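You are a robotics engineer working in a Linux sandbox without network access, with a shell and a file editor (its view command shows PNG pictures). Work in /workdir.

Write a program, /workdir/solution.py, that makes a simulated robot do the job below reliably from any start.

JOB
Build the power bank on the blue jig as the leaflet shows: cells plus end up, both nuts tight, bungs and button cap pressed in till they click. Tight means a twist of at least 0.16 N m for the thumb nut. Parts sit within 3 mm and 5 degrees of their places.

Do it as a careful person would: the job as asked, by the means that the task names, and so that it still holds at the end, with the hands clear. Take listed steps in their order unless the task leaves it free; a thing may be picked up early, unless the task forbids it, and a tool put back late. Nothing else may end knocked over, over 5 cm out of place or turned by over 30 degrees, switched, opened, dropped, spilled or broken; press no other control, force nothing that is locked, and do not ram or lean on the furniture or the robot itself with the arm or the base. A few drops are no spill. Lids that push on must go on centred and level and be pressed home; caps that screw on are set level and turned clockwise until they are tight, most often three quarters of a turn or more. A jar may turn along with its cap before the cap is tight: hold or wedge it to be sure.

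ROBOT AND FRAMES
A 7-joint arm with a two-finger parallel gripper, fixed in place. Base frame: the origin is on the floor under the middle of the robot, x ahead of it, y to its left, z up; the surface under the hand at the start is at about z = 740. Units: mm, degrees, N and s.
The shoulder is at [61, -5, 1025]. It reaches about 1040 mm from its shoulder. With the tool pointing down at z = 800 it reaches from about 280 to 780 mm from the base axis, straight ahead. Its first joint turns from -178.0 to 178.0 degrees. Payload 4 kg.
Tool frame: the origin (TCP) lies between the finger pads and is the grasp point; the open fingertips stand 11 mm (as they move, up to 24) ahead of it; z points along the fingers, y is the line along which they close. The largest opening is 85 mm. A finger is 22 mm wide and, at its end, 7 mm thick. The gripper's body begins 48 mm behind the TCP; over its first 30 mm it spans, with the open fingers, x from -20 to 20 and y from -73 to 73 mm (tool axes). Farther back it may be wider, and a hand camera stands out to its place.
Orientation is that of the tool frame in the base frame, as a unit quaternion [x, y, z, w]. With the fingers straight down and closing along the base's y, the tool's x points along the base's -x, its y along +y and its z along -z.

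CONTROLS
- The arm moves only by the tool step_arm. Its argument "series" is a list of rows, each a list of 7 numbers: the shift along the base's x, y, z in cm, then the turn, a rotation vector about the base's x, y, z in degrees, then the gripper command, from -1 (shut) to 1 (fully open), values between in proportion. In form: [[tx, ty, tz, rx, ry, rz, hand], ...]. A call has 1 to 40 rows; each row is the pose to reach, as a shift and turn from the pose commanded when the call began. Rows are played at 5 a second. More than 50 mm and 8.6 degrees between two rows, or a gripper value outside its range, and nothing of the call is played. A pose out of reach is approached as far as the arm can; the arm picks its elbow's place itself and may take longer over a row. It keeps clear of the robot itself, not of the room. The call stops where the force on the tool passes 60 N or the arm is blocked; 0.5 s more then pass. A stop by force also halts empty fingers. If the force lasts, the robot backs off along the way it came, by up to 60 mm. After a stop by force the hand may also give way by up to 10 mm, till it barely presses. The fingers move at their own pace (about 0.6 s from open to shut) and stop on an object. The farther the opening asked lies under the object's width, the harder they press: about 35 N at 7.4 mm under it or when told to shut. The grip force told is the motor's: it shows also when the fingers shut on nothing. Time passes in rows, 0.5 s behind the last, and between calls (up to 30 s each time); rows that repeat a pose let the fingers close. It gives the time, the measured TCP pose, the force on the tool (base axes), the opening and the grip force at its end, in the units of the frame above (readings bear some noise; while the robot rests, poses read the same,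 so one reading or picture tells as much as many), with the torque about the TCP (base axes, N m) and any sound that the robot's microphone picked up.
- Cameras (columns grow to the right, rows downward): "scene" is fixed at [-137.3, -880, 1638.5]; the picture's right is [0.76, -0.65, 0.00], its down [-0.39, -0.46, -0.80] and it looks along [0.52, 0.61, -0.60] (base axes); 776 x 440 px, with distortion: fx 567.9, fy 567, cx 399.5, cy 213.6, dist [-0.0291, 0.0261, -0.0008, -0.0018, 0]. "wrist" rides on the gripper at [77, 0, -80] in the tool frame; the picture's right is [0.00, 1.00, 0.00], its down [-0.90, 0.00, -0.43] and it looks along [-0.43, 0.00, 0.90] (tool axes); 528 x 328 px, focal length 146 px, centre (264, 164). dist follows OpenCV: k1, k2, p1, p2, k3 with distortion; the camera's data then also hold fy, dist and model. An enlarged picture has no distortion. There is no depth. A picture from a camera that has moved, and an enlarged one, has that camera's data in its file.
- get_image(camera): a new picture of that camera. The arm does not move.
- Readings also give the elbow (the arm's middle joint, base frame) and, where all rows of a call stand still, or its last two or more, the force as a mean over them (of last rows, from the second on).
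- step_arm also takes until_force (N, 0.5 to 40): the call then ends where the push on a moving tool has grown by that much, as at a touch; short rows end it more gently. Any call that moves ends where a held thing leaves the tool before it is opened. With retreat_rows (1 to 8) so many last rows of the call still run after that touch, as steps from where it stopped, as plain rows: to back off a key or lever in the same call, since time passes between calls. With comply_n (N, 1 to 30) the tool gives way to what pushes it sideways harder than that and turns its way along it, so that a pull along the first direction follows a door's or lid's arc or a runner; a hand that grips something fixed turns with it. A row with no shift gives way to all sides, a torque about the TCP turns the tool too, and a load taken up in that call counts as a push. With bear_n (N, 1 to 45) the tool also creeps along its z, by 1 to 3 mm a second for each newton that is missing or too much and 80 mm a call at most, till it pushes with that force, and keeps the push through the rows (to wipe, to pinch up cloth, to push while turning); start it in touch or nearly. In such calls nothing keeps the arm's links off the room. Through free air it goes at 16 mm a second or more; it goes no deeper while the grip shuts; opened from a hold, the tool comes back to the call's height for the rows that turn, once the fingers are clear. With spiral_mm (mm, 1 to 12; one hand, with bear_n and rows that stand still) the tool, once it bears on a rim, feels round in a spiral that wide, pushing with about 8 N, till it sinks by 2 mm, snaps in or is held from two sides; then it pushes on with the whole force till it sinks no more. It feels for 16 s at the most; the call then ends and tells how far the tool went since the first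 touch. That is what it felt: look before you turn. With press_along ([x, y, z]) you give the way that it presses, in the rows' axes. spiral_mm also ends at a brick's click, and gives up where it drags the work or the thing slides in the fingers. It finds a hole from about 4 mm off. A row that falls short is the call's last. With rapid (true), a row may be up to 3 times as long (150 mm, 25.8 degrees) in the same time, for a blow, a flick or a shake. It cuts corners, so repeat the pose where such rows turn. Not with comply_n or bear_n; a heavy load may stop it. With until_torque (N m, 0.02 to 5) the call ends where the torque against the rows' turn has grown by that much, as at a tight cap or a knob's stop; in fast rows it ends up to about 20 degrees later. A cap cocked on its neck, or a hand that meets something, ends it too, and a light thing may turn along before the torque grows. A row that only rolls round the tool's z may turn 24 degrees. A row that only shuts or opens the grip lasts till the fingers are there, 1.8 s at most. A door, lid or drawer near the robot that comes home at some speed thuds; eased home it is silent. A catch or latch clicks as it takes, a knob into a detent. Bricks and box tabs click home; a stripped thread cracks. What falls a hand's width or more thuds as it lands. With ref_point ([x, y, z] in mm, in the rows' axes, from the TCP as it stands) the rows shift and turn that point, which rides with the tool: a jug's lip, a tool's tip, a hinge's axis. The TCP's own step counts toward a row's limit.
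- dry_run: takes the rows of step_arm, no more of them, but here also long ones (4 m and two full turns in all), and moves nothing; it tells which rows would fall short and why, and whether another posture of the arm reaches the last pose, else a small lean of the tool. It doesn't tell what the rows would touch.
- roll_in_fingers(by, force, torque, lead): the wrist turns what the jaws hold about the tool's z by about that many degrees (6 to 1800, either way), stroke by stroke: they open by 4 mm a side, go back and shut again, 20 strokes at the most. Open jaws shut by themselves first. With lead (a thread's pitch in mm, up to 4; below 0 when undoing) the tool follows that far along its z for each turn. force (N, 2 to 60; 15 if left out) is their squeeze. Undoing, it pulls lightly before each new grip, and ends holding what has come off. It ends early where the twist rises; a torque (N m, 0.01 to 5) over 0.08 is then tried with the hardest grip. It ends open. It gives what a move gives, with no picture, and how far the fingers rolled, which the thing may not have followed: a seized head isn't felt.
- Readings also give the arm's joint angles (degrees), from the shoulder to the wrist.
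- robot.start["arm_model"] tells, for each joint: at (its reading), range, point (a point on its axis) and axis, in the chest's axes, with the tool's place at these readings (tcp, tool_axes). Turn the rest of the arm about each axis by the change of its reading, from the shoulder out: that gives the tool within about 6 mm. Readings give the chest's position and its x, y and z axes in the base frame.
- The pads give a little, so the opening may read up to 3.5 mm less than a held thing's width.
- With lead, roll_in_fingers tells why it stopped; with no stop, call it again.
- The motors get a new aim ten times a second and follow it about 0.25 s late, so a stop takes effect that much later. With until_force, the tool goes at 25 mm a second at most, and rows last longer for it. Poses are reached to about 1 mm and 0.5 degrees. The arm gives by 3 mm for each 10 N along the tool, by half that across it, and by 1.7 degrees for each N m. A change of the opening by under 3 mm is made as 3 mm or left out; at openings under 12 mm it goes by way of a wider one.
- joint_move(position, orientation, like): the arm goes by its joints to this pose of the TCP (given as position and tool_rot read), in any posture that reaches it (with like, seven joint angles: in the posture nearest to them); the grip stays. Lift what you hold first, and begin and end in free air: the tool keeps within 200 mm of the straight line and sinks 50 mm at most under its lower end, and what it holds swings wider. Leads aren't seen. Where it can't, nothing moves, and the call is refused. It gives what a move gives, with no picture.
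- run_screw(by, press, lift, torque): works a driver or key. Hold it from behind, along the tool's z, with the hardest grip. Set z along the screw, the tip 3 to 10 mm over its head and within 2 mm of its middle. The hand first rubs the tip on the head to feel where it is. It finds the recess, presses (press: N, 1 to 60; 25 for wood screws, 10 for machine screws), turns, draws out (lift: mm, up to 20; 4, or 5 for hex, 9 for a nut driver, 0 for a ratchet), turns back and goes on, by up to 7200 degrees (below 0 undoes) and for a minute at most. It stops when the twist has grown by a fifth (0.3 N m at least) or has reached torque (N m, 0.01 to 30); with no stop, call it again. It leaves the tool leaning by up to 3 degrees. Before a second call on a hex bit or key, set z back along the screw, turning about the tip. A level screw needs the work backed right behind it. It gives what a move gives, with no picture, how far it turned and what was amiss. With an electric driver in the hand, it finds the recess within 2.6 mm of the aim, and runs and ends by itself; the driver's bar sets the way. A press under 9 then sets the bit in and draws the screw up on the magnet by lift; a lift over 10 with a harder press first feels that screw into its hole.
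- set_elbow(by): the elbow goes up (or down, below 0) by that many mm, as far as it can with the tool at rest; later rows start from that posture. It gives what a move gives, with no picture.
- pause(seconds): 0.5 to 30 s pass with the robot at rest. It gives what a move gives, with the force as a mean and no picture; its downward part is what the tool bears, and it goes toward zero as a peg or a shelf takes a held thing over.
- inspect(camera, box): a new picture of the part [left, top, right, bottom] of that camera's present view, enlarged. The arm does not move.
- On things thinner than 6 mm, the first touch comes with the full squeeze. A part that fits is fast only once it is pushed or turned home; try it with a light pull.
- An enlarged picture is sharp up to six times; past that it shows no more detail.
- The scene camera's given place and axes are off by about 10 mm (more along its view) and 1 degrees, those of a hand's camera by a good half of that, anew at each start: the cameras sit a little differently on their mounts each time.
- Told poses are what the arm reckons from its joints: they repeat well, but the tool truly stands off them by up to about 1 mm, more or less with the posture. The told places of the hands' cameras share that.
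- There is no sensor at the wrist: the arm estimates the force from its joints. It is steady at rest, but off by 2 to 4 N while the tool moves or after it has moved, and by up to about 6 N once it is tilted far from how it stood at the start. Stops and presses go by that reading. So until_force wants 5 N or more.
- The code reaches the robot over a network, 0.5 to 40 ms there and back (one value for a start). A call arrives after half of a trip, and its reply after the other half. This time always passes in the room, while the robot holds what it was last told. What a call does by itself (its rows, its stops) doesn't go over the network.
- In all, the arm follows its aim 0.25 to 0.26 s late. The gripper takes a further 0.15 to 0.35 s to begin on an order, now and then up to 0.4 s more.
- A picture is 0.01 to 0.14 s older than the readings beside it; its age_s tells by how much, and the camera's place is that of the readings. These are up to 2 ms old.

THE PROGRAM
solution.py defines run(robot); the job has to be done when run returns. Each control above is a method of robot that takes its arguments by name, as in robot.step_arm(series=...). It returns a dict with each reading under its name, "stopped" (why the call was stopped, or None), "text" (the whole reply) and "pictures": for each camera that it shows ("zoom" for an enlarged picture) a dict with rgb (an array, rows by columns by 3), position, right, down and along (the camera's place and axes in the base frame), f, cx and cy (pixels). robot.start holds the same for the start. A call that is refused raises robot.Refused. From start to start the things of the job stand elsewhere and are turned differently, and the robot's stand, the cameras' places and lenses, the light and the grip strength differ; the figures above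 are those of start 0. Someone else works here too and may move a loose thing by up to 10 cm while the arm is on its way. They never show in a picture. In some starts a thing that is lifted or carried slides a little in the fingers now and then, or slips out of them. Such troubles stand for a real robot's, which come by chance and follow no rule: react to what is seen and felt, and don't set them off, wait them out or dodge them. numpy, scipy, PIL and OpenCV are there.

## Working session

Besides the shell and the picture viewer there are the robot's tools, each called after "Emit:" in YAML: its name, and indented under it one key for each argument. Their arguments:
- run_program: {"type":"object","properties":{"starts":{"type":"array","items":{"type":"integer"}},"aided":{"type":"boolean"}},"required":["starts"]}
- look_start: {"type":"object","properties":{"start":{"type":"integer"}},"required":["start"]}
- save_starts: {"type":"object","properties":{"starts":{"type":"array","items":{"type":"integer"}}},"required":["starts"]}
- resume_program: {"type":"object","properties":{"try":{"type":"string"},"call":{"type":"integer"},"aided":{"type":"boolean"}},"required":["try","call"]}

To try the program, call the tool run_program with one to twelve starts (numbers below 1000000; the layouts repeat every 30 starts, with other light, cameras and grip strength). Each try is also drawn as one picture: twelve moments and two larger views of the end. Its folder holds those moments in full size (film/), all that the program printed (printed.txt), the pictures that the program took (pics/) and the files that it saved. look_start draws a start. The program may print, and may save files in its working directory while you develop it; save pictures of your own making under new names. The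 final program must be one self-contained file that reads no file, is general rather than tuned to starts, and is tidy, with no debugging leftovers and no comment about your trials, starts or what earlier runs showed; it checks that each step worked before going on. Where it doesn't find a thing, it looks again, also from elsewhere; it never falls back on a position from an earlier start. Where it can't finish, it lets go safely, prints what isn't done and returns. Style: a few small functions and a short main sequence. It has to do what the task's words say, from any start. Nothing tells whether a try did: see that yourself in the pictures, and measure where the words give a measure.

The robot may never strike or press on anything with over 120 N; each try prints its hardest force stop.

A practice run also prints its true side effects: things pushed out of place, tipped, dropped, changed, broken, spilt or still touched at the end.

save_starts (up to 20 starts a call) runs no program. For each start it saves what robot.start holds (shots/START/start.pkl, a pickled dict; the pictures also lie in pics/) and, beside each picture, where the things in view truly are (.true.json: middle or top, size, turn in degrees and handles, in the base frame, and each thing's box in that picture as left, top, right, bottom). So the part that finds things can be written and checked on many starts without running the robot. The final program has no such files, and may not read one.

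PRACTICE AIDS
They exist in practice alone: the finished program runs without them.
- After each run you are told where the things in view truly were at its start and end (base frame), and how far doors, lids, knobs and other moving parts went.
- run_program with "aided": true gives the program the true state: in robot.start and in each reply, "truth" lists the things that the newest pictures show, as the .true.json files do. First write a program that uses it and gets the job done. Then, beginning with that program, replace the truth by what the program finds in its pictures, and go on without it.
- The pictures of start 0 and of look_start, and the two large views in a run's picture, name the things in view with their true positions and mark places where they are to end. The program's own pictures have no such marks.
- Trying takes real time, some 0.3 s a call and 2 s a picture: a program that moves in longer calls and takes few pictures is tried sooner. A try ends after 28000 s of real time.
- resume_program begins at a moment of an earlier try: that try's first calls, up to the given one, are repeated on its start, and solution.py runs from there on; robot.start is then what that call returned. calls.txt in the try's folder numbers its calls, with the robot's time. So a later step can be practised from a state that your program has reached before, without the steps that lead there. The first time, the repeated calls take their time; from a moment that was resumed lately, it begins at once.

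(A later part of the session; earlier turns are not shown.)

```bash
cd /workdir; cat src/00_head.py src/05_dbg.py src/10_geom.py src/20_arm.py src/25_kinds.py
```

```text
"""Builds the power bank on its jig.

The hand camera surveys the table, and models of the parts are fitted to the edges in its
pictures. Each part is looked at closely, taken with a grip that suits both its spot and its
seat, measured in the hand, put in by feel and checked. Units: mm, degrees and N; poses are
4 x 4 matrices in the base frame.
"""
from copy import copy
from dataclasses import dataclass, field
from functools import lru_cache
from itertools import islice, product

import cv2
import numpy as np
from numpy.linalg import inv, norm
from scipy.spatial import ConvexHull
from scipy.spatial.transform import Rotation


class Trouble(Exception):
    """A step did not work."""


from devlog import say, show, desc, checkpoint  # DBG
# ---------------------------------------------------------------- geometry

UP = np.array([0.0, 0.0, 1.0])


def frame(place=(0, 0, 0), turn=(0, 0, 0)):
    """A pose from a place and a rotation vector."""
    pose = np.eye(4)
    pose[:3, :3] = Rotation.from_rotvec(turn, degrees=True).as_matrix()
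    pose[:3, 3] = place
    return pose


def carry(pose, points):
    return np.asarray(points, float) @ pose[:3, :3].T + pose[:3, 3]


def nudged(pose, shift=(0, 0, 0), turn=(0, 0, 0)):
    """The pose shifted, and turned about its own origin, both in the base's axes."""
    out = frame(pose[:3, 3] + shift, turn)
    out[:3, :3] = out[:3, :3] @ pose[:3, :3]
    return out


def turn_between(start, end):
    return Rotation.from_matrix(end[:3, :3] @ start[:3, :3].T).as_rotvec(degrees=True)


def shift_between(start, end):
    return end[:3, 3] - start[:3, 3]


def blend(start, end, share):
    return nudged(start, share * shift_between(start, end), share * turn_between(start, end))


def heading(vector):
    return np.degrees(np.arctan2(vector[..., 1], vector[..., 0]))


def wrapped(degrees):
    return (degrees + 180) % 360 - 180


def angle(a, b):
    return np.degrees(np.arccos(np.clip(a @ b / norm(a) / norm(b), -1, 1)))


def ring(length, width, radius, z, x=0.0, y=0.0):
    """A level rectangle with rounded corners."""
    quarter = np.repeat(np.arange(4), 7)
    a = (quarter + np.tile(np.linspace(0, 1, 7), 4)) * np.pi / 2
    centres = np.array([(1, 1), (-1, 1), (-1, -1), (1, -1)])[quarter] * (
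        length / 2 - radius, width / 2 - radius)
    return np.c_[centres + radius * np.c_[np.cos(a), np.sin(a)] + (x, y), np.full(28, z)]


def circle(diameter, z, x=0.0, y=0.0):
    return ring(diameter, diameter, diameter / 2, z, x, y)


def block(length, width, radius, low, high, x=0.0, y=0.0, bevel=0.0):
    """The corners of a convex body with a rounded footprint and bevelled rims."""
    inner = (length - 2 * bevel, width - 2 * bevel, max(radius - bevel, 0))
    return np.vstack([ring(*inner, low, x, y), ring(length, width, radius, low + bevel, x, y),
                      ring(length, width, radius, high - bevel, x, y), ring(*inner, high, x, y)])


def faces(solid):
    """The planes that bound a convex body."""
    return np.unique(ConvexHull(solid).equations.round(5), axis=0)


def drum(diameter, low, high, x=0.0, y=0.0, bevel=0.0):
    return block(diameter, diameter, diameter / 2, low, high, x, y, bevel)


# ---------------------------------------------------------------- the arm

SHOULDER = np.array([60.0, 0.0, 1025.0])
UPPER_ARM, FOREARM, WRIST_TO_TCP, LONGEST = 420.8, 314.3, 310.0, 716.0
WIDEST = 85.0


def tool_pose(place, yaw, lean=0.0):
    """Fingers down, the camera's side heading `yaw`, the fingers leaning to that side."""
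    return frame(place, (0, 0, yaw)) @ frame(turn=(180, 0, 0)) @ frame(turn=(0, lean, 0))


def bearing(place):
    return heading(place - SHOULDER)


def twist(tool):
    """How far the camera's side is turned from facing away from the robot."""
    return wrapped(heading(tool[..., :3, 1]) + 90 - bearing(tool[..., :3, 3]))


def wrist(tool):
    return tool[..., :3, 3] - WRIST_TO_TCP * tool[..., :3, 2] - SHOULDER


def strain(tools):
    """How near each pose is to the arm's limits: 0 is easy, 1 and more is out of reach."""
    at = wrist(tools)
    span, out = norm(at, axis=-1), norm(at[..., :2], axis=-1)
    corner = (span ** 2 + FOREARM ** 2 - UPPER_ARM ** 2) / (2 * span * FOREARM)
    slope = np.arctan2(at[..., 2], out) - np.arccos(np.clip(corner, -1, 1))
    along = (np.cos(slope) * (at * tools[..., :3, 2])[..., :2].sum(-1) / out
             + np.sin(slope) * tools[..., 2, 2])
    bend = np.degrees(np.arccos(np.clip(along, -1, 1)))
    return np.max([(norm(at + 40 * UP, axis=-1) - 675) / 40, (320 - span) / 50, (220 - out) / 100,
                   (bend - 95) / 15, (30 - bend) / 20, (abs(twist(tools)) - 120) / 50], axis=0).clip(0)


def drawn_in(tool, out):
    """The pose moved toward the robot until it is within reach and no farther out than `out`."""
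    at, place = wrist(tool), tool[:3, 3] - SHOULDER
    excess = max(norm(at[:2]) - np.sqrt(max(LONGEST ** 2 - at[2] ** 2, 0)), norm(place[:2]) - out, 0)
    return nudged(tool, -excess * place * (1, 1, 0) / norm(place[:2]))


def fingertips(opening):
    """How far the fingertips stand ahead of the TCP."""
    return np.sqrt(57.15 ** 2 - (opening / 2 - 6) ** 2) - 32.55


def hand_boxes(opening):
    """The hand as boxes in the tool frame, each by its least and greatest corner."""
    half, tip = opening / 2, fingertips(opening)
    finger = [((-11, half, tip - 38), (11, half + 7, tip)),
              ((-8, half + 7, tip - 38), (8, half + 14, tip - 5)),
              ((-14, half, tip - 52), (14, half + 30, tip - 36)),
              ((-19, 0.5 * half + 3, -90), (19, 64 + 0.22 * half, tip - 48))]
    pairs = [box for (x0, y0, z0), (x1, y1, z1) in finger
             for box in (((x0, y0, z0), (x1, y1, z1)), ((x0, -y1, z0), (x1, -y0, z1)))]
    body = [((-20, -42, -100), (20, 42, -48)), ((-45, -45, -350), (45, 45, -100)),
            ((62, -15, -120), (99, 15, -81)), ((-53, -20, -130), (-20, 20, -84)),
            ((35, -8, -135), (62, 8, -105)), ((35, -48, -180), (82, 48, -135))]
    return np.array(pairs + body, float)


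@lru_cache
def hand_points(*openings):
    """Points all over the hand at these openings, those of the fingers first."""
    points = []
    for k, boxes in enumerate(zip(*map(hand_boxes, openings))):
        for low, high in np.unique(boxes, axis=0):
            counts = ((high - low) / (3.5 if k < 4 else 4.8 if low[2] > -200 else 14)).astype(int) + 2
            grid = np.array(list(product(*map(np.linspace, low, high, counts))))
            points.append(grid[(np.isclose(grid, low) | np.isclose(grid, high)).any(1)])
    return np.vstack(points).astype(np.float32)


class Arm:
    """Moves the robot by absolute poses and keeps its latest readings."""

    def __init__(self, robot):
        self.robot, self.asked, self.sounds = robot, WIDEST, []
        self.note(robot.start)

    def note(self, reply, aim=None):
        """Takes over the readings; `aim` is the pose commanded, where that is known."""
        self.reply, self.opening = reply, reply["opening"]
        self.sounds += [reply.get("heard")]
        self.pose = frame(reply["position"],
                          Rotation.from_quat(reply["tool_rot"]).as_rotvec(degrees=True))
        lost = aim is None or norm(shift_between(aim, self.pose)) > 1.2
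        self.aim = self.pose if lost else blend(aim, self.pose, 0.25)
        return reply

    @property
    def gripping(self):
        return self.opening > self.asked + 3

    def move(self, *poses, opening=None, step=40.0, rest=1, **stops):
        """Goes through the poses in straight rows; returns whether it was stopped."""
        self.asked = self.asked if opening is None else float(np.clip(opening, 0, WIDEST))
        path = [self.aim]
        for pose in poses:
            start = path[-1]
            count = int(max(norm(shift_between(start, pose)) / step,
                            norm(turn_between(start, pose)) / 8) + 0.999)
            path += [blend(start, pose, (k + 1) / count) for k in range(count)]
        path = path[1:] + path[-1:] * max(rest, len(path) == 1)
        start, size = self.aim, 40 if stops else 20
        for first in range(0, len(path), size):
            part = path[first:first + size]
            rows = [[*(shift_between(start, pose) / 10), *turn_between(start, pose),
                     2 * self.asked / WIDEST - 1] for pose in part]
            reply = self.robot.step_arm(series=np.array(rows).tolist(), **stops)
            start = part[-1]
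            self.note(reply, None if reply["stopped"] else start)
            if reply["stopped"]:
                return True
        return False

    def travel(self, goal, height, opening=None):
        """Goes up to `height`, round the robot's base to above the goal, and down to it."""
        legs = [[drawn_in(nudged(pose, UP * rise), np.inf)
                 for rise in np.linspace(0, max(0, height - pose[2, 3]), 4)[1:]]
                for pose in (self.aim, goal)]
        far = norm(shift_between(self.aim, goal)[:2]) > 150
        ends = [drawn_in(leg[-1], 630 if far else np.inf) for leg in legs]
        polar = np.array([(bearing(pose[:3, 3]), norm((pose[:3, 3] - SHOULDER)[:2]), pose[2, 3],
                           twist(pose)) for pose in ends])
        tilts = [frame(turn=(0, 0, -around - turned)) @ pose
                 for pose, (around, _, _, turned) in zip(ends, polar)]
        swing = []
        for share in np.linspace(0, 1, int(abs(polar[1] - polar[0])[[0, 3]].max() / 15) + 2):
            around, out, z, turned = polar[0] + share * (polar[1] - polar[0])
            pose = frame(turn=(0, 0, around + turned)) @ blend(*tilts, share)
            pose[:3, 3] = carry(frame(SHOULDER * (1, 1, 0), (0, 0, around)), (out, 0, z))
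            swing.append(drawn_in(pose, np.inf))
        if self.move(*legs[0], *swing, *legs[1][::-1], goal, opening=opening):
            raise Trouble(f"the arm was stopped on its way ({self.reply['stopped']})")
        aside = np.cross(UP, wrist(self.pose))
        if abs((self.reply["elbow"] - SHOULDER) @ aside) > 140 * norm(aside):
            self.note(self.robot.set_elbow(by=300), self.aim)

    def lower(self, tool, *heights, force=6):
        """Lowers the tool by feel through these heights above a pose, slowly near each of them;
        returns the height at which it ended."""
        path = {round(height + near, 1) for height in heights for near in range(-2, 3)
                if heights[-1] <= height + near < self.aim[2, 3] - tool[2, 3] - 0.5}
        self.move(*(nudged(tool, UP * height) for height in sorted(path, reverse=True)),
                  step=4, until_force=force)
        say("lower", heights, "end", shift_between(tool, self.pose), bool(self.reply["stopped"]), self.reply["wrist_force"], self.reply["wrist_torque"], self.opening)  # DBG
        return self.pose[2, 3] - tool[2, 3]

    def unwind(self):
        """Takes a posture from which the wrist can turn far both ways."""
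        home = tool_pose((500, 0, 1010), 0)
        self.note(self.robot.joint_move(
            position=home[:3, 3].tolist(), like=[0, 20, 0, 90, 0, 70, 0],
            orientation=Rotation.from_matrix(home[:3, :3]).as_quat().tolist()))


# ---------------------------------------------------------------- what the things look like

def tinted(hue, least, most=2.0):
    """Rates pixels by their hue and saturation, where the table counts as white."""
    def rate(rgb):
        red, green, blue = cv2.split(rgb)
        strength, shade = cv2.cartToPolar(red - (green + blue) / 2, 0.866 * (green - blue))
        strength /= cv2.max(cv2.max(red, green), blue) + 0.1
        return (np.clip(2 - abs(wrapped(np.degrees(shade) - hue)) / 18, 0, 1)
                * np.clip(np.minimum(strength / least - 0.5, 3 - 2 * strength / most), 0, 1))
    return rate


def dark(rgb):
    return np.clip((0.55 - cv2.max(rgb[..., 0], cv2.max(rgb[..., 1], rgb[..., 2]))) / 0.25, 0, 1)


def pale(rgb):
    return 4 * np.log(rgb[..., 1] + 0.1) - 3 * GREY(rgb)


def circles(diameter, z, *places):
    return [circle(diameter, z, x) for x in places or (0,)]


def both_ends(height, *rings):
    """The rings on top, and the same on the underside."""
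    return [*rings, *((points * (1, 1, -1) + (0, 0, height))[::-1] for points in rings)]


@dataclass(eq=False)
class Kind:
    """A model whose origin is the middle of its underside, with x along its length."""
    name: str
    colour: object                             # rates pixels; None for bare steel
    bodies: list                               # convex bodies that make its silhouette
    marks: list = field(default_factory=list)  # flat outlines, seen where they run anticlockwise
    holes: list = field(default_factory=list)  # marks that are darker within
    extras: list = field(default_factory=list)  # more bodies, that only stand in the way
    count: int = 1
    period: int = 180    # it looks the same after this turn about z; 0 if it is round
    flips: bool = False    # either end may be up
    loose: bool = True
    grip: tuple = (0, 0, 0)  # the width to grip, and from what height to what height

    def __post_init__(self):
        self.corners = np.vstack(self.bodies)
        self.size = np.ptp(self.corners, axis=0).tolist()
        self.middle = (self.corners.min(0) + self.corners.max(0)) / 2

    def twins(self):
        """The turns about its middle that leave it the same."""
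        return np.array([frame(self.middle, (0, 0, spin)) @ frame(turn=(flip, 0, 0))
                         @ frame(-self.middle) for flip in (0, 180)[:1 + self.flips]
                         for spin in range(0, 360, self.period or 15)])

    def rests(self, leaning=False):
        """The ways it can rest or lean on a level floor, each with its period about the vertical."""
        lying = 180 if self.flips else 360
        turns = [((0, 0, 0), self.period), ((90, 0, 0), lying)]
        turns += [((0, 90, 0), lying)] * bool(self.period)
        turns += [((180, 0, 0), self.period)] * (not self.flips)
        if leaning:
            turns = [(carry(frame(turn=UP * way), (tilt, 0, 0)), 360) for tilt in range(
                20, 90 if self.flips else 170, 25) for way in range(0, self.period or 1, 45)]
        for turn, period in turns if self.loose and self.size[0] < 30 else turns[:1]:
            points = carry(frame(turn=turn), self.corners)
            middle = carry(frame(turn=turn), self.middle)
            yield frame((-middle[0], -middle[1], -points[:, 2].min()), turn), period


RODS = (-69, 69)
POCKETS = (-52.5, -31.5, -10.5, 10.5, 31.5, 52.5)
SLOTS = (-32, 32)
BLUE, GREY = tinted(219, 0.25), tinted(220, 0.06, 0.22)
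SOCKETS = [block(23.5, 15.5, 0, 8, 16, 116.5, -75), block(23.5, 15.5, 0, 8, 16, 116.5, -25),
           drum(16.5, 8, 16, 116.5, 25)]
SLOPE = frame(turn=(120, 0, 0))  # the leaflet leans back; it is known by its blue panel

JIG = Kind("jig", BLUE, [block(210, 85, 0, 0, 12)], loose=False,
           marks=[ring(210, 85, 0, 12), *(ring(5.4, 44, 0, 19.3, x) for x in (-82.5, 82.5)),
                  *(ring(29.8, 5.4, 0, 19.3, x, y) for x in (-65, 65) for y in (-19.3, 19.3)),
                  *(circle(7.6, 13.8, x, y) for x in (-96, 96) for y in (-33.5, 33.5))],
           extras=[block(36, 44, 0, 12, 21, x) for x in (-67, 67)])
TRAY = Kind("tray", GREY, [block(300, 206, 0, 0, 8)], period=360, loose=False,
            marks=[body[-28:] for body in SOCKETS],
            holes=[ring(13, 5.6, 0, 16, 116.5, -75), ring(13, 5.6, 0, 16, 116.5, -25),
                   circle(7.4, 16, 116.5, 25)],
            extras=SOCKETS + [drum(4, 8, 13, 60, y) for y in (-75, -25, 25, 75)])
RACK = Kind("rack", GREY, [block(200, 100, 3, 0, 25)], loose=False)
LEAFLET = Kind("leaflet", BLUE, [carry(SLOPE, ring(142.5, 57, 0, 0, 0, 45))], period=360,
               loose=False, extras=[carry(SLOPE, block(420, 30, 0, 0, 40, 118, up))
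                                    for up in range(15, 300, 30)])
CRADLE = Kind("cradle", dark, [block(158, 32, 3, 0, 10), block(152, 26, 2, 10, 24)],
              marks=circles(18.9, 24, *POCKETS), extras=[drum(5, 24, 120, x) for x in RODS],
              grip=(26, 11, 24))
CELL = Kind("cell", tinted(258, 0.16), [drum(18.3, 0, 65, bevel=0.4)], count=6, period=0,
            marks=[circle(15.4, 65)], holes=[circle(8, 65)], grip=(18.3, 0, 65))
PILLAR = Kind("pillar", tinted(42, 0.3), [drum(11.6, 0, 46, bevel=0.6)], count=2, period=0,
              holes=both_ends(46, circle(6, 46)), flips=True, grip=(11.6, 0, 46))
BAR = Kind("contact bar", tinted(3, 0.22), [block(150, 24, 2, 0, 9)],
           marks=circles(6.2, 9, *RODS), grip=(24, 0, 9))
SPACER = Kind("spacer", pale, [drum(11.7, 0, 9, bevel=0.4)], count=2, period=0, flips=True,
              marks=both_ends(9, circle(11, 9)), holes=both_ends(9, circle(6, 9)),
              grip=(11.7, 0, 9))
BOARD = Kind("board", tinted(148, 0.14), [block(150, 24, 1, 0, 1.8)],
             marks=circles(6.1, 1.8, *RODS), extras=[block(90, 18, 0, 1.8, 12)], grip=(24, 0, 1.8))
SLEEVE = Kind("sleeve", tinted(23, 0.3), [block(158, 32, 2.8, 0, 91)], flips=True,
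              marks=both_ends(91, ring(154, 28, 1, 91)), grip=(32, 0, 91))
LID = Kind("lid", dark, [block(158, 32, 3, 0, 8)], grip=(32, 0, 8),
           marks=[*circles(6.1, 8, *RODS), circle(7.4, 8), *(ring(13.2, 5.6, 0, 8, x) for x in SLOTS)])
NUT = Kind("thumb nut", None, [drum(22.4, 0, 12, bevel=0.8)], count=2, period=0, flips=True,
           marks=both_ends(12, circle(20.8, 12)), holes=both_ends(12, circle(5.5, 12)),
           grip=(22.4, 0, 12))
CAP = Kind("button cap", tinted(54, 0.3), [drum(14, 6, 16.4, bevel=1.2), drum(6.9, 0, 7)],
           period=0, grip=(14, 6, 16.4))
BUNG = Kind("bung", BLUE, [block(19, 12, 1.4, 7, 16, bevel=1.4), block(12.5, 5, 0, 0, 8)],
            count=2, grip=(12, 7, 16))
ROD = Kind("rod", None, [drum(5, 100, 120, bevel=0.9)], period=0)


@dataclass(eq=False)
class Thing:
    kind: Kind
    pose: np.ndarray
    score: float = 0.0
    seated: bool = False
    held: np.ndarray = None  # its pose in the tool frame while it is in the hand
    failures: int = 0

    @property
    def middle(self):
        return carry(self.pose, self.kind.middle)

    def levelled(self):
        """The thing turned about its middle onto the side that is nearest to facing down."""
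        up = self.pose[2, :3]
        sides = np.vstack([np.eye(3), [up * (1, 1, 0) / (norm(up[:2]) + 1e-9) * (not self.kind.period)]])
        side = max([*sides, *-sides], key=lambda side: side @ up)
        turn = Rotation.align_vectors([UP], [self.pose[:3, :3] @ side])[0].as_rotvec(degrees=True)
        return Thing(self.kind, nudged(self.pose @ frame(self.kind.middle), turn=turn) @ frame(-self.kind.middle))

    def solids(self):
        return [carry(self.pose, body) for body in self.kind.bodies + self.kind.extras]
```

```bash
cd /workdir; cat src/30_view.py src/40_find.py
```

```text
# ---------------------------------------------------------------- the hand camera

MOUNT = np.array([[0, -0.90286, -0.42993, 77], [1, 0, 0, 0],
                  [0, -0.42993, 0.90286, -80], [0, 0, 0, 1]])
FOCAL, PICTURE = 145.6, np.array([528.0, 328.0])
RIM, MARK, HOLE = range(3)


class Camera:
    """The hand camera, with its place on the hand and the colour that it gives the table."""

    def __init__(self, arm):
        self.arm, self.mount, self.white = arm, MOUNT, np.ones(3, np.float32)

    def look(self, point, width):
        """An enlarged picture that is about `width` mm wide at the point."""
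        x, y, z = carry(inv(self.arm.pose @ self.mount), point)
        half = PICTURE / 2 * np.clip(width * FOCAL / z / PICTURE[0], 1 / 7, 1)
        middle = np.clip(PICTURE / 2 + FOCAL * np.array([x, y]) / z, half, PICTURE - half)
        box = np.r_[middle - half, middle + half].tolist()
        reply = self.arm.robot.inspect(camera="wrist", box=box)
        return View(self, reply["pictures"]["zoom"])

    def station(self, point, distance, turned=0, lean=0):
        """A tool pose within reach that has the point in clear view from that distance."""
        poses = []
        for more in (0, 10, -10, 20, -20, 30, 40, 50):
            pose = tool_pose(point, bearing(point) + turned, lean)
            outward = frame(turn=(0, 0, bearing(point)))[:3, 1]
            pose = nudged(pose, turn=-more * outward) @ frame((-70, 0, 80 - distance))
            poses.append((strain(pose) + abs(more) / 100, pose))
        return min(poses, key=lambda pair: pair[0])[1]


class View:
    """A picture with the pose of the tool that took it."""

    def __init__(self, camera, picture):
        self.camera, self.tones = camera, {}
        self.focal, self.centre = picture["f"], np.array([picture["cx"], picture["cy"]]) - 0.5
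        self.rgb = cv2.GaussianBlur(picture["rgb"].astype(np.float32), (0, 0), 0.8)
        axes = np.array([picture["right"], picture["down"], picture["along"]]).T
        self.tool = frame(camera.arm.pose[:3, 3],
                          Rotation.from_matrix(axes @ MOUNT[:3, :3].T).as_rotvec(degrees=True))
        self.screens = [faces(carry(self.tool, list(product(*box.T))))
                        for box in hand_boxes(camera.arm.opening)[:9]]

    def behind(self, solids):
        """The same view, aware that these solids hide what is behind them."""
        view = copy(self)
        view.screens = self.screens[:9] + [faces(solid) for solid in solids]
        return view

    @property
    def eye(self):
        return self.tool @ self.camera.mount

    def project(self, points):
        seen = carry(inv(self.eye), points)
        return seen[..., :2] / np.maximum(seen[..., 2:], 1) * self.focal + self.centre

    def scale(self, point):
        """Pixels to the mm at a point."""
        return self.focal / max(carry(inv(self.eye), point)[2], 1)

    def shows(self, points, margin=3):
        """Which of the points are in the picture and not hidden."""
        pixels, eye = self.project(points), self.eye[:3, 3]
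        seen = (pixels > margin).all(1) & (pixels < PICTURE - 1 - margin).all(1)
        for planes in self.screens:
            slope = (points - eye) @ planes[:, :3].T + 1e-9
            cut = (0.2 - planes[:, :3] @ eye - planes[:, 3]) / slope
            enter, leave = np.where(slope < 0, cut, 0).max(1), np.where(slope > 0, cut, 1).min(1)
            seen &= enter > np.minimum(leave, 0.99)
        return seen

    def tone(self, kind):
        """How much each pixel has the colour of this kind."""
        if kind.colour not in self.tones:
            blown = ((self.rgb.max(2) > 245) & (self.rgb.min(2) > 185))[..., None]
            self.tones[kind.colour] = kind.colour(np.where(blown, 1.3, self.rgb / self.camera.white))
        return self.tones[kind.colour]

    def outline(self, kind, pose, count):
        """Points on the model's edges, their normals in the picture, and the sorts of edge."""
        loops, rims, eye = [], len(kind.bodies), carry(inv(pose), self.eye[:3, 3])
        for k, points in enumerate(kind.bodies + kind.marks + kind.holes):
            pixels = self.project(carry(pose, points)).astype(np.float32)
            facing = np.cross(points[7] - points[0], points[14] - points[7])
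            if k < rims or angle(facing, eye - points[0]) < 72:
                hull = cv2.convexHull(pixels, returnPoints=False)[:, 0]
                hull = np.r_[hull, hull[0]]
                steps = np.diff(pixels[hull], axis=0)
                sides = np.maximum(norm(steps, axis=1), 1e-6)
                sort = RIM if k < rims else MARK if k < rims + len(kind.marks) else HOLE
                loops.append((points[hull], pixels[hull[1:]], sides,
                              steps[:, ::-1] * (1, -1) / sides[:, None], sort))
        gap = sum(loop[2].sum() for loop in loops) / count
        found = []
        for k, (points, _, sides, normals, sort) in enumerate(loops):
            ends = np.r_[0, np.cumsum(sides)]
            number = max(int(ends[-1] / gap * (2 if sort == HOLE else 1)), 6)
            along = (np.arange(number) + 0.5) * ends[-1] / number
            side = np.searchsorted(ends, along) - 1
            share = ((along - ends[side]) / sides[side])[:, None]
            spots = points[side] * (1 - share) + points[side + 1] * share
            keep = np.ones(number, bool)
            for _, corners, _, outward, _ in (loops[:k] + loops[k + 1:rims]) * (sort == RIM):
                offsets = self.project(carry(pose, spots))[:, None] - corners
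                keep &= (offsets * outward).sum(2).max(1) > -0.5
            found.append((spots[keep], normals[side][keep], np.full(keep.sum(), sort)))
        return [np.concatenate(column) for column in zip(*found)]

    def edges(self, kind, pose, reach):
        """Pairs points of the model with the picture's edges up to `reach` pixels from them."""
        points, normals, sort = self.outline(kind, pose, 160)
        seen = self.shows(carry(pose, points))
        points, normals, sort = points[seen], normals[seen], sort[seen]
        pixels = self.project(carry(pose, points))
        if not len(points):
            return points, pixels, normals, np.zeros(0)
        offsets = np.arange(-int(2 * reach) - 5, int(2 * reach) + 6) / 2
        line = (pixels[:, None] + offsets[:, None] * normals[:, None]).astype(np.float32)
        colours = sample(self.rgb, line)
        slope = norm(colours[:, 5:-3] - colours[:, 3:-5], axis=2)
        weight = slope / (slope + 0.05 * colours[:, 4:-4].mean(2) + 2)
        aside = (normals[:, None, ::-1] * (0.75, -0.75)).astype(np.float32)
        across = norm(sample(self.rgb, line + aside) - sample(self.rgb, line - aside), axis=2)
        weight /= 1 + (across[:, 4:-4] / (slope + 1e-3)) ** 2
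        weight[sort == HOLE] *= (colours[:, 5:-3] > colours[:, 3:-5]).mean(2)[sort == HOLE]
        if kind.colour:
            tone = sample(self.tone(kind), line)
            weight[sort == RIM] *= np.clip(2 * (tone[:, :-8] - tone[:, 8:]), 0.25, 1)[sort == RIM]
        offsets = offsets[5:-5]
        before, peak, after = slope[:, :-2], slope[:, 1:-1], slope[:, 2:]
        weight = weight[:, 1:-1] * ((peak >= before) & (peak > after))
        best = np.arange(len(points)), np.argmax(
            weight * np.sqrt(peak) * np.exp(-(offsets / reach) ** 2), axis=1)
        fine = (before - after)[best] / np.minimum((before - 2 * peak + after)[best], -1e-6)
        pixels += (offsets[best[1]] + np.clip(fine, -1, 1) / 4)[:, None] * normals
        return points, pixels, normals, weight[best]

    def evidence(self, kind, shrink):
        """For 16 ways of the normal, maps of the edges of each sort."""
        def small(picture):
            return cv2.resize(picture, None, fx=shrink, fy=shrink, interpolation=cv2.INTER_AREA)

        def slopes(picture):
            return [cv2.Sobel(picture, -1, x, 1 - x) / 8 for x in (1, 0)]

        rgb = small(self.rgb)
        across, down = slopes(rgb / (cv2.blur(rgb.mean(2), (3, 3))[..., None] + 40)
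                              * np.float32(0.25) + np.log(rgb + 20) * np.float32(0.75))
        xx, xy, yy = (across * across).sum(2), (across * down).sum(2), (down * down).sum(2)
        strength = np.sqrt(xx + yy)
        tone = slopes(small(self.tone(kind))) if kind.colour else None
        maps = np.zeros((3, 16, *strength.shape), np.float32)
        for way in range(16):
            c, s = np.float32(np.cos(way * np.pi / 8)), np.float32(np.sin(way * np.pi / 8))
            share = (c * c * xx + 2 * c * s * xy + s * s * yy) / (xx + yy + 1e-9)
            edge = share ** 3 * strength / (strength + 0.06)
            gate = np.clip(-6 * (c * tone[0] + s * tone[1]), 0.25, 1) if tone else 1
            rising = c * across[..., 1] + s * down[..., 1] > 0
            for sort, layer in ((RIM, edge * gate), (MARK, edge), (HOLE, edge * rising)):
                maps[sort, way] = cv2.GaussianBlur(layer, (3, 3), 0)
        return np.pad(maps, ((0, 0), (0, 0), (1, 1), (1, 1)), constant_values=0.12)


def sample(picture, places):
    return cv2.remap(picture, places, None, cv2.INTER_LINEAR, borderMode=cv2.BORDER_REPLICATE)


# ---------------------------------------------------------------- finding and measuring things

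RESTING = (20, 20, 1.0, 0.5, 0.5, 20)  # how far a pose may be off: shifts, then turns
TIPPED = (20, 20, 5, 20, 20, 20)


def adjust(kind, views, place, slack, reaches):
    """Finds the numbers for which the pose `place(numbers)` best fits the pictures' edges."""
    numbers, firmness = np.zeros(len(slack)), np.diag(1 / np.square(slack))
    for reach in reaches:
        pairs = [(view, *view.edges(kind, place(numbers), reach)) for view in views]

        def misses(values):
            pose = place(values)
            return np.concatenate([((view.project(carry(pose, points)) - pixels) * normals).sum(1)
                                   for view, points, pixels, normals, _ in pairs])

        weight = np.concatenate([pair[-1] for pair in pairs]) ** 2
        miss = misses(numbers)
        slope = np.array([misses(numbers + 0.01 * unit) - miss for unit in np.eye(len(slack))]) * 100
        change = np.zeros(len(slack))
        for _ in range(5):
            trust = weight / (1 + (3 * (miss + change @ slope) / reach) ** 2) / reach
            change = -np.linalg.solve(slope * trust @ slope.T + firmness,
                                      slope @ (trust * miss) + firmness @ numbers)
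        numbers = numbers + change
    return place(numbers)


def rate(kind, pose, views):
    """How well the pictures bear out the model's outline on all of its sides, from 0 to 1."""
    borne, wanted = np.zeros(8), np.zeros(8)
    for view in views:
        reach = max(1.5, 0.6 * view.scale(pose[:3, 3]))
        points, pixels, normals, weight = view.edges(kind, pose, reach)
        miss = ((view.project(carry(pose, points)) - pixels) * normals).sum(1)
        sides = np.cos(np.radians(heading(normals)[:, None] - np.arange(0, 360, 45))).clip(0) ** 4
        borne += weight * np.exp(-(miss / reach) ** 2) @ sides
        wanted += sides.sum(0)
    return np.exp(np.log((borne + 0.25) / (wanted + 1) + 0.04).mean())


def fit(thing, views, slack=RESTING, off=2.0, axes=np.eye(3)):
    """The thing moved onto its edges from up to `off` mm away; the slack is along `axes`."""
    kind, pivot = thing.kind, thing.pose @ frame(thing.kind.middle)

    def place(numbers):
        return nudged(pivot, axes @ numbers[:3], axes @ numbers[3:]) @ frame(-kind.middle)

    widest = max(2.5, off * max(view.scale(thing.middle) for view in views))
    pose = adjust(kind, views, place, slack, np.geomspace(widest, max(1.5, widest / 6), 5))
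    if len(views) == 1 and slack not in (RESTING, TIPPED): show(views[0], thing, Thing(kind, pose))  # DBG
    return Thing(kind, pose, rate(kind, pose, views))


def scan(kind, views, poses, shifts, step):
    """Scores every pose at every shift, coarsely."""
    middle = carry(poses[0], kind.middle)
    scores = np.zeros((len(poses), len(shifts)))
    for view in views:
        shrink = min(1.0, 1.2 / step / view.scale(middle))
        maps = view.evidence(kind, shrink)
        moves = view.project(middle + shifts) - view.project(middle)
        for score, pose in zip(scores, poses):
            points, normals, sort = view.outline(kind, pose, 48)
            at = np.rint((view.project(carry(pose, points)) + moves[:, None] + 0.5) * shrink + 0.5)
            at = np.clip(at, 0, np.array(maps.shape[:1:-1]) - 1).astype(int)
            way = np.rint(heading(normals) / 22.5).astype(int) % 16
            share = 1 / np.sqrt(((normals @ normals.T) ** 4).sum(1))
            score += np.sqrt(maps[sort, way, at[..., 1], at[..., 0]]) @ share / share.sum() / len(views)
    return scores ** 2


def search(kind, views, spot, span, floors, tries=3, leaning=False):
    """The likeliest way for a thing of this kind to rest within `span` mm of the spot."""
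    step, poses = span / 10, []
    for rest, period in kind.rests(leaning):
        length = np.ptp(carry(rest, kind.corners), axis=0)[:2].max()
        yaws = np.linspace(0, period, int(np.radians(period) * length / step / 3.5) + 1, False)
        poses += [frame((*spot[:2], floors[0]), (0, 0, yaw)) @ rest for yaw in yaws
                  if kind is not LEAFLET or abs(yaw - 90) < 40]
    grid = np.linspace(-span, span, 21)
    shifts = np.array(list(product(np.subtract(floors, floors[0]), grid, grid)))[:, ::-1]
    scores = scan(kind, views, poses, shifts, step).reshape(len(poses), len(floors), -1)
    tops, picks = scores.max(2), []
    for k, level in zip(*np.unravel_index(np.argsort(-tops, axis=None), tops.shape)):
        pose = nudged(poses[k], shifts[level * scores.shape[2] + scores[k, level].argmax()])
        if len(picks) == tries * len(floors) or tops[k, level] < 0.7 * tops.max():
            break
        if all(level != other or norm(turn_between(pose, near)) > 25 for other, near in picks):
            picks.append((level, pose))
    return best_of(fit(Thing(kind, pose), views, TIPPED if leaning else RESTING, 2 * step + leaning)
                   for _, pose in picks)


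def best_of(things):
    return max(things, key=lambda thing: thing.score, default=None)


def measure(kind, views, spot, floors):
    """How a thing near the spot rests, whether flat on a floor or leaning on something."""
    span = 7 + 0.05 * max(kind.size)
    flat = search(kind, views, spot, span, floors, 4)
    tipped = fit(flat, views, TIPPED, 3)
    if kind.size[0] < 30 and flat.score < 0.65:
        tipped = best_of([tipped, search(kind, views, spot, span, floors[:1], 8, leaning=True)])
    tipped = fit(tipped, views, TIPPED, 2)
    flat = best_of([flat, fit(tipped.levelled(), views)])
    say("measure", desc(flat), desc(tipped))  # DBG
    [show(view, flat, tipped) for view in views]  # DBG
    return tipped if tipped.score > flat.score + 0.05 else flat


def hints(kind, view, z, known):
    """How much each pixel suggests a thing of this kind that isn't known yet."""
    if kind.colour in (None, pale):
        size = int(26 * view.focal / (view.eye[2, 3] - z)) | 1
        light, window = np.log(view.rgb[..., 1] + 20), np.ones((size, size), np.uint8)
        picture = 3 * (cv2.morphologyEx(light, cv2.MORPH_CLOSE, window)
                       - cv2.morphologyEx(light, cv2.MORPH_OPEN, window))
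    else:
        picture = view.tone(kind).copy()
    for thing in known:
        bearer = thing.kind is TRAY and kind.loose or thing.kind is RACK and kind in (CELL, PILLAR)
        for solid in thing.solids()[bearer:]:
            pixels = cv2.convexHull(view.project(solid).clip(-9999, 9999).astype(np.int32))
            cv2.fillConvexPoly(picture, pixels, 0)
            cv2.polylines(picture, [pixels], True, 0, 5)
    return np.minimum(picture, 1)


def spots(kind, views, area, z, known):
    """Places in the area (least and greatest x, y) where such a thing may be, the likeliest first."""
    corner, size = area[0], ((area[1] - area[0]) / 2).astype(int)
    total, cover = np.zeros((2, size[1], size[0]), np.float32)
    for view in views:
        lens = np.array([[view.focal, 0, view.centre[0]], [0, view.focal, view.centre[1]], [0, 0, 1]])
        warp = lens @ inv(view.eye)[:3] @ [[2, 0, corner[0]], [0, 2, corner[1]], [0, 0, z], [0, 0, 1]]
        picture = hints(kind, view, z, known)
        for layer, source in ((total, picture), (cover, np.ones_like(picture))):
            layer += cv2.warpPerspective(source, warp, tuple(map(int, size)),
                                         flags=cv2.INTER_LINEAR | cv2.WARP_INVERSE_MAP)
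    radius = max(kind.size[:2]) / 4
    heat = cv2.GaussianBlur(total / np.maximum(cover, 1), (0, 0), radius * 0.6)
    least = 0.02 * kind.size[1] / kind.size[0]
    while heat.max() > max(least, 0):
        _, top, _, at = cv2.minMaxLoc(heat)
        least = max(least, top * 0.08)
        cv2.circle(heat, at, int(radius * 1.5) + 2, 0, -1)
        yield np.r_[corner + 2 * np.array(at), z]


def calibrate(camera, jig, views):
    """Corrects the camera's place on the hand from views of the jig, whose height is known."""
    def place(numbers):
        camera.mount = MOUNT @ frame(numbers[4:7], numbers[7:])
        return frame(jig.pose[:3, 3] + numbers[:3], UP * (heading(jig.pose[:3, 0]) + numbers[3]))

    slack = (20, 20, 0.01, 5, 8, 8, 8, 1, 1, 1)
    pose = adjust(JIG, views, place, slack, (40, 30, 20, 12, 8, 5, 3, 2, 1.5, 1.5))
    return Thing(JIG, pose, rate(JIG, pose, views))
```

```bash
cd /workdir; cat src/50_bench.py src/60_plan.py
```

```text
# ---------------------------------------------------------------- the bench

TABLE = np.array([(-345.0, -615.0), (440.0, 615.0)])  # its corners, from the jig that is fixed on it
TALLEST = 135.0


class Relief:
    """The height of the table, the walls and some solids, each grown by a margin."""

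    def __init__(self, bench, solids, margin):
        self.corner = bench.area[0] - 200
        self.heights = np.full(np.ptp(TABLE, axis=0).astype(int) + 210, bench.table, np.float32)
        self.heights[-10:] = self.heights[:, -10:] = bench.table + 2000
        for solid in sorted(solids, key=lambda solid: solid[:, 2].max()):
            outline = np.rint(16 * (solid[:, :2] - self.corner)[:, ::-1]).astype(np.int32)
            cv2.fillConvexPoly(self.heights, cv2.convexHull(outline), solid[:, 2].max(), shift=4)
        window = cv2.getStructuringElement(cv2.MORPH_ELLIPSE, (2 * margin + 1,) * 2)
        self.heights = cv2.dilate(self.heights, window)

    def depth(self, points):
        """How far each point lies under the surface."""
        at = (points[:, :2] - self.corner + 0.5).astype(int).clip(0, np.array(self.heights.shape) - 1)
        return self.heights[at[:, 0], at[:, 1]] - points[:, 2]


class Bench:
    """What is known of the table and the things on it."""

    def __init__(self, arm):
        self.arm, self.camera = arm, Camera(arm)
        self.table, self.things, self.jig, self.area = 740.0, [], None, None

    def others(self, thing=None):
        return [other for other in self.things if other is not thing]

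    def built(self, kind):
        return [thing for thing in self.things if thing.kind is kind and thing.seated]

    def relief(self, margin, without=None, more=()):
        solids = [solid for thing in self.others(without) for solid in thing.solids()]
        return Relief(self, solids + list(more), margin)

    def travel(self, goal, load=np.zeros((0, 3)), opening=None):
        """Goes to a pose with the hand, and the load's points in it, passing above everything."""
        points = np.vstack([hand_points(int(self.arm.asked)), load])
        hang = max(-(points @ pose[2, :3]).min() for pose in (self.arm.aim, goal))
        self.arm.travel(goal, self.table + TALLEST + 15 + hang, opening)

    def glance(self, point, distance, width, turned=0, lean=0):
        """A picture of a point from as near to that distance as the things around it allow."""
        pose = self.camera.station(point, distance, turned, lean)
        if self.things:
            relief = self.relief(12)
            for farther in range(0, 200, 20):
                pose = self.camera.station(point, distance + farther, turned, lean)
                if relief.depth(carry(pose, hand_points(int(WIDEST)))).max() < -20:
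                    break
            else:
                pose = self.camera.station(point, distance + 100, 0, 35)
        self.travel(pose)
        return self.camera.look(point, width)

    def find_jig(self):
        """Finds the jig, and with it the table and the camera's true place on the hand."""
        for y in (0, 250, -250):
            spot = np.array([550, y, self.table])
            view = self.glance(spot, 380, 800)
            self.camera.white = np.median(view.rgb[:200].reshape(-1, 3), axis=0)
            area = spot[:2] + np.array([(-250, -400), (200, 400)])
            found = [search(JIG, [view], at, 50, [self.table])
                     for at in islice(spots(JIG, [view], area, self.table + 12, []), 4)]
            jig = best_of(found)
            if jig and jig.score > 0.3:
                views = [self.glance(jig.middle, 235, width, turned, lean) for turned, lean, width
                         in ((100, 10, 420), (-100, 10, 420), (0, -15, 300), (0, 28, 300))]
                jig.pose[2, 3] = self.touch(np.r_[jig.middle[:2], self.table + 12]) - 12
                self.jig = calibrate(self.camera, jig, views + [view])
                say("jig", desc(self.jig), (self.camera.mount - MOUNT)[:3, 3], turn_between(MOUNT, self.camera.mount))  # DBG
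                if self.jig.score > 0.4:
                    self.table, self.things = self.jig.pose[2, 3], [self.jig]
                    self.area = self.jig.middle[:2] + TABLE
                    return
        raise Trouble("the jig was not found")

    def touch(self, point):
        """The height of the surface near a point, as the shut fingers feel it."""
        tool = tool_pose(point + UP * fingertips(0), 0)
        self.travel(nudged(tool, 15 * UP), opening=0)
        height = self.arm.lower(tool, 4, 0, -4, -8)
        self.arm.move(nudged(tool, 40 * UP))
        self.arm.move(opening=WIDEST)
        return point[2] + height

    def survey(self, lean=0):
        """Pictures of the whole table."""
        places = [self.jig.pose[:3, 3] + (x, y, 0) for k, y in enumerate(range(-460, 461, 230))
                  for x in (-190, 30, 250)[::(-1) ** k]]
        return [self.glance(place, 370, 470, -bearing(place), lean) for place in places]

    def floors(self, kind, spot, ground):
        """The heights at which a thing near this spot could rest."""
        near = spot * (1, 1, 0) + circle(kind.size[1] + 20, 0)
        levels = [0] * bool(ground.depth(near).min() < self.table + 4 or kind in (CELL, PILLAR))
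        if kind.loose and ground.depth(near).max() > self.table + 4:
            levels += [8, 16] if kind in (BAR, BOARD, LID) else [8]
        return self.table + np.array(levels or [0])

    def discover(self, kind, views, without=None):
        """Things of this kind that the pictures seem to show and that are new, the best first."""
        known, ground, found = self.others(without), self.relief(0, without), []
        limit = 50 if kind.colour in (None, pale) else 2 * kind.count + 2
        for spot in islice(spots(kind, views, self.area, self.table + kind.middle[2] + 3, known), limit):
            near = [view for view in views if view.shows(spot[None], -0.2 * kind.size[0])[0]]
            if near:
                found.append(search(kind, near, spot, 8 + 0.18 * max(kind.size),
                                    self.floors(kind, spot, ground), tries=2))
        distinct = []
        for thing in sorted(found, key=lambda thing: -thing.score):
            if ground.depth(thing.middle[None])[0] < 3 and all(
                    norm((thing.middle - other.middle)[:2]) > 0.9 * kind.size[1] for other in distinct):
                distinct.append(thing)
        return distinct

    def take_stock(self, lean=0):
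        """Surveys the table anew for everything that isn't built in yet."""
        views = self.survey(lean)
        self.camera.white = np.median([view.rgb[::8, ::8] for view in views], axis=(0, 1, 2))
        self.things = [thing for thing in self.things if thing.seated or not thing.kind.loose]
        for kind in (LEAFLET, TRAY, RACK, SLEEVE, BAR, BOARD, CRADLE, LID, CELL, PILLAR, BUNG, CAP,
                     NUT, SPACER):
            wanted = kind.count - sum(thing.kind is kind for thing in self.things)
            if wanted:
                self.things += [thing for thing in self.discover(kind, views)[:wanted]
                                if thing.score > 0.2]
        say("stock", *[desc(thing) for thing in self.things])  # DBG

    def near(self, thing):
        """The solids that may hide some of a thing."""
        return [solid for other in self.others(thing) for solid in other.solids()
                if other.kind.loose and norm(other.middle - thing.middle) < 200
                ] + thing.solids()[len(thing.kind.bodies):]

    def watch(self, thing):
        """A picture of a thing from where the hand is."""
        view = self.camera.look(thing.middle, 45 + 1.5 * max(thing.kind.size))
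        return view.behind(self.near(thing))

    def examine(self, thing):
        """Looks at a thing from two sides and measures how it rests; the score tells if it does."""
        kind, size = thing.kind, max(thing.kind.size)
        views = [self.glance(thing.middle, 170 + 0.4 * size, 60 + 1.7 * size, turned, 20)
                 .behind(self.near(thing)) for turned in (-50, 50)]
        return measure(kind, views, thing.middle, self.floors(kind, thing.middle, self.relief(0, thing)))

    def look_around(self, thing):
        """Seeks a thing that isn't where it was; returns whether something like it turned up."""
        views = [self.glance(thing.middle, 340, 480, turned, 12) for turned in (-60, 60)]
        found = self.discover(thing.kind, views, thing)
        say("around", *[desc(other) for other in found[:3]])  # DBG
        if found:
            thing.pose = found[0].pose
        return bool(found)

    def locate(self, kind):
        """A loose thing of this kind, freshly measured."""
        for lean in (15, -15, 0, None):
            loose = [thing for thing in self.things if thing.kind is kind and not thing.seated]
            for thing in sorted(loose, key=lambda thing: norm(thing.middle - SHOULDER) + 1000 * thing.failures):
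                seen = self.examine(thing)
                if seen.score < 0.35 and self.look_around(thing):
                    seen = self.examine(thing)
                if seen.score >= 0.35:
                    thing.pose, thing.score = seen.pose, seen.score
                    return thing
            if lean is not None:
                self.take_stock(lean)
        raise Trouble(f"no {kind.name} was found")

    def free_spot(self, thing):
        """The middle of a clear patch of table that the arm reaches well."""
        relief = self.relief(0, thing)
        room = cv2.distanceTransform((relief.heights < self.table + 1).astype(np.uint8), cv2.DIST_L2, 5)
        places = np.dstack(np.indices(room.shape)) + relief.corner
        worth = (np.minimum(room, 70 + thing.kind.size[0] / 2)
                 - 0.3 * abs(norm(places - SHOULDER[:2], axis=2) - 430)
                 - 0.03 * norm(places - self.jig.middle[:2], axis=2))
        on_table = ((places > self.area[0] + 90) & (places < self.area[1] - 150)).all(2)
        return np.r_[places[on_table][worth[on_table].argmax()], self.table]


# ---------------------------------------------------------------- choosing a grip

@dataclass
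class Plan:
    cost: float
    width: float
    play: float        # how much wider than the part the fingers open
    grasp: np.ndarray  # the tool as it takes the part
    held: np.ndarray   # the part in the tool frame
    goal: np.ndarray   # where the part is to go
    drop: float        # how far above that the fingers have to let go


def pinches(kind, moving_only):
    """Ways to pinch a part: a frame at the top of the line of contact with y across the part,
    the width there, the line's length, how far beside the line a pad still holds, and a cost."""
    width, low, high = kind.grip
    if kind.size[0] > 100:
        return [(frame((x, 0, high)), width, high - low, 1, abs(x) / 40) for x in (0, 19, 45)]
    ways = [(frame((0, 0, high)), width, high - low, 1.5 if kind.period else -1, 0)]
    if kind.period:
        ways.append((frame((0, 0, high), (0, 0, 90)), kind.size[0], high - low, 3, 0.5))
    if moving_only and kind.size[2] < 30:
        ways.append((frame(kind.middle, (90, 0, 0)) @ frame((0, 0, 2)), kind.size[2], 4, 1.5, 1.5))
    return ways


def holds(width, length, beside, slants):
    """Poses of the tool relative to a pinch's frame, each with a cost, the cheapest first."""
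    line, found = np.linspace(0, length, 40), []
    for slant, aside, back in product(slants, (0, 2, -2, 4, -4, 6, -6, 8, -8),
                                      (17, 14, 11, 9.5, 8, 7, 6, 5, 4, 3)):
        across = aside - line * np.sin(np.radians(slant))
        behind = back - line * np.cos(np.radians(slant))
        inside = np.minimum(11 - abs(across), np.minimum(behind, 36 - behind)) + beside
        firmness = min(1, np.clip(inside / 4, 0, 1).mean() * max(1, length / 13))
        if firmness > 0.15:
            found.append((4 * (1 - firmness) + abs(slant) / 25 + abs(aside) / 8 + back / 200,
                          slant, (-aside, 0, back - fingertips(width))))
    for cost, slant, place in sorted(found):
        yield cost, tool_pose((0, 0, 0), 0, slant) @ frame(place)


def easiest(tools, extra, width, part, reliefs, drop, most):
    """Of these tool poses the one with most room, if it costs under `most`: its cost, its index,
    the fingers' play, and how far it has to stay up. The camera should see the point `part`."""
    load, lean = strain(tools), np.degrees(np.arccos(np.clip(-tools[:, 2, 2], -1, 1)))
    costs = extra + 2 * load + lean / 40 + 3 * abs(tools[:, 2, 1]) + abs(twist(tools)) / 400
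    costs[(load >= 1) | (lean > 62) | (abs(tools[:, 2, 1]) > 0.6)] = np.inf
    sight = np.linspace(MOUNT[:3, 3], part, 30)[:-6]
    costs += [3 * np.mean(reliefs[1].depth(carry(tool, sight)) > 0) for tool in tools]
    best = None
    for k, play in product(np.argsort(costs)[:24], (11, 6)):
        cost = costs[k] + (11 - play) / 5
        if cost < most:
            points = hand_points(width, width + play)
            if reliefs[0].depth(carry(tools[k], points[:900:3])).max() > drop:
                continue
            points = carry(tools[k], points)
            rise = max(0, reliefs[0].depth(points).max() + 0.7)
            cost += rise / 6 + np.mean(reliefs[1].depth(points + rise * UP) > 0) * 12
            if rise <= drop and cost < most:
                most, best = cost, (cost, k, play, rise)
    return best


def plan_grip(bench, thing, goals, steepest, drop, moving_only=False):
    """The best way to take a thing so that it can be let go at one of the goals, or None."""
    kind, twins = thing.kind, thing.kind.twins()
    extras = thing.solids()[len(kind.bodies):]
    slim = [carry(thing.pose, body * (1 - 5 / np.r_[kind.size[:2], np.inf])) for body in kind.bodies]
    there = bench.relief(1, thing), bench.relief(6, thing)
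    here = bench.relief(1, thing, slim + extras), there[1]
    ends = np.array([goal @ twin for goal in goals for twin in twins])
    slants = [slant for slant in (*range(-170, 180, 10), -45, 45, -135, 135) if abs(slant) <= steepest]
    best = Plan(30, *[None] * 6)
    for pinch, width, length, beside, fee in pinches(kind, moving_only):
        rolls = (0, 9, -9, 17, -17, 25, -25) if kind in (SLEEVE, CRADLE) else (0,)
        starts = np.array([thing.pose @ twin @ pinch @ frame((0, 0, -6), (roll, 0, 0))
                           @ frame((0, 0, 6)) @ inv(pinch) for roll in rolls for twin in twins])
        fees = np.repeat(np.abs(rolls) / 5, len(twins))
        for cost, hold in holds(width, length, beside, slants):
            cost, tool = cost + fee, pinch @ hold
            if cost > best.cost - 0.2:
                break
            part, most = inv(tool)[:3, 3], best.cost - cost
            take = easiest(starts @ tool, fees, width, part, here, 0, most)
            leave = take and easiest(ends @ tool, 0, width, part, there, drop, most - take[0])
            if leave:
                best = Plan(cost + take[0] + leave[0], width, (take[2], leave[2]),
                            starts[take[1]] @ tool, inv(tool), ends[leave[1]], leave[3])
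    return best if best.width else None
```

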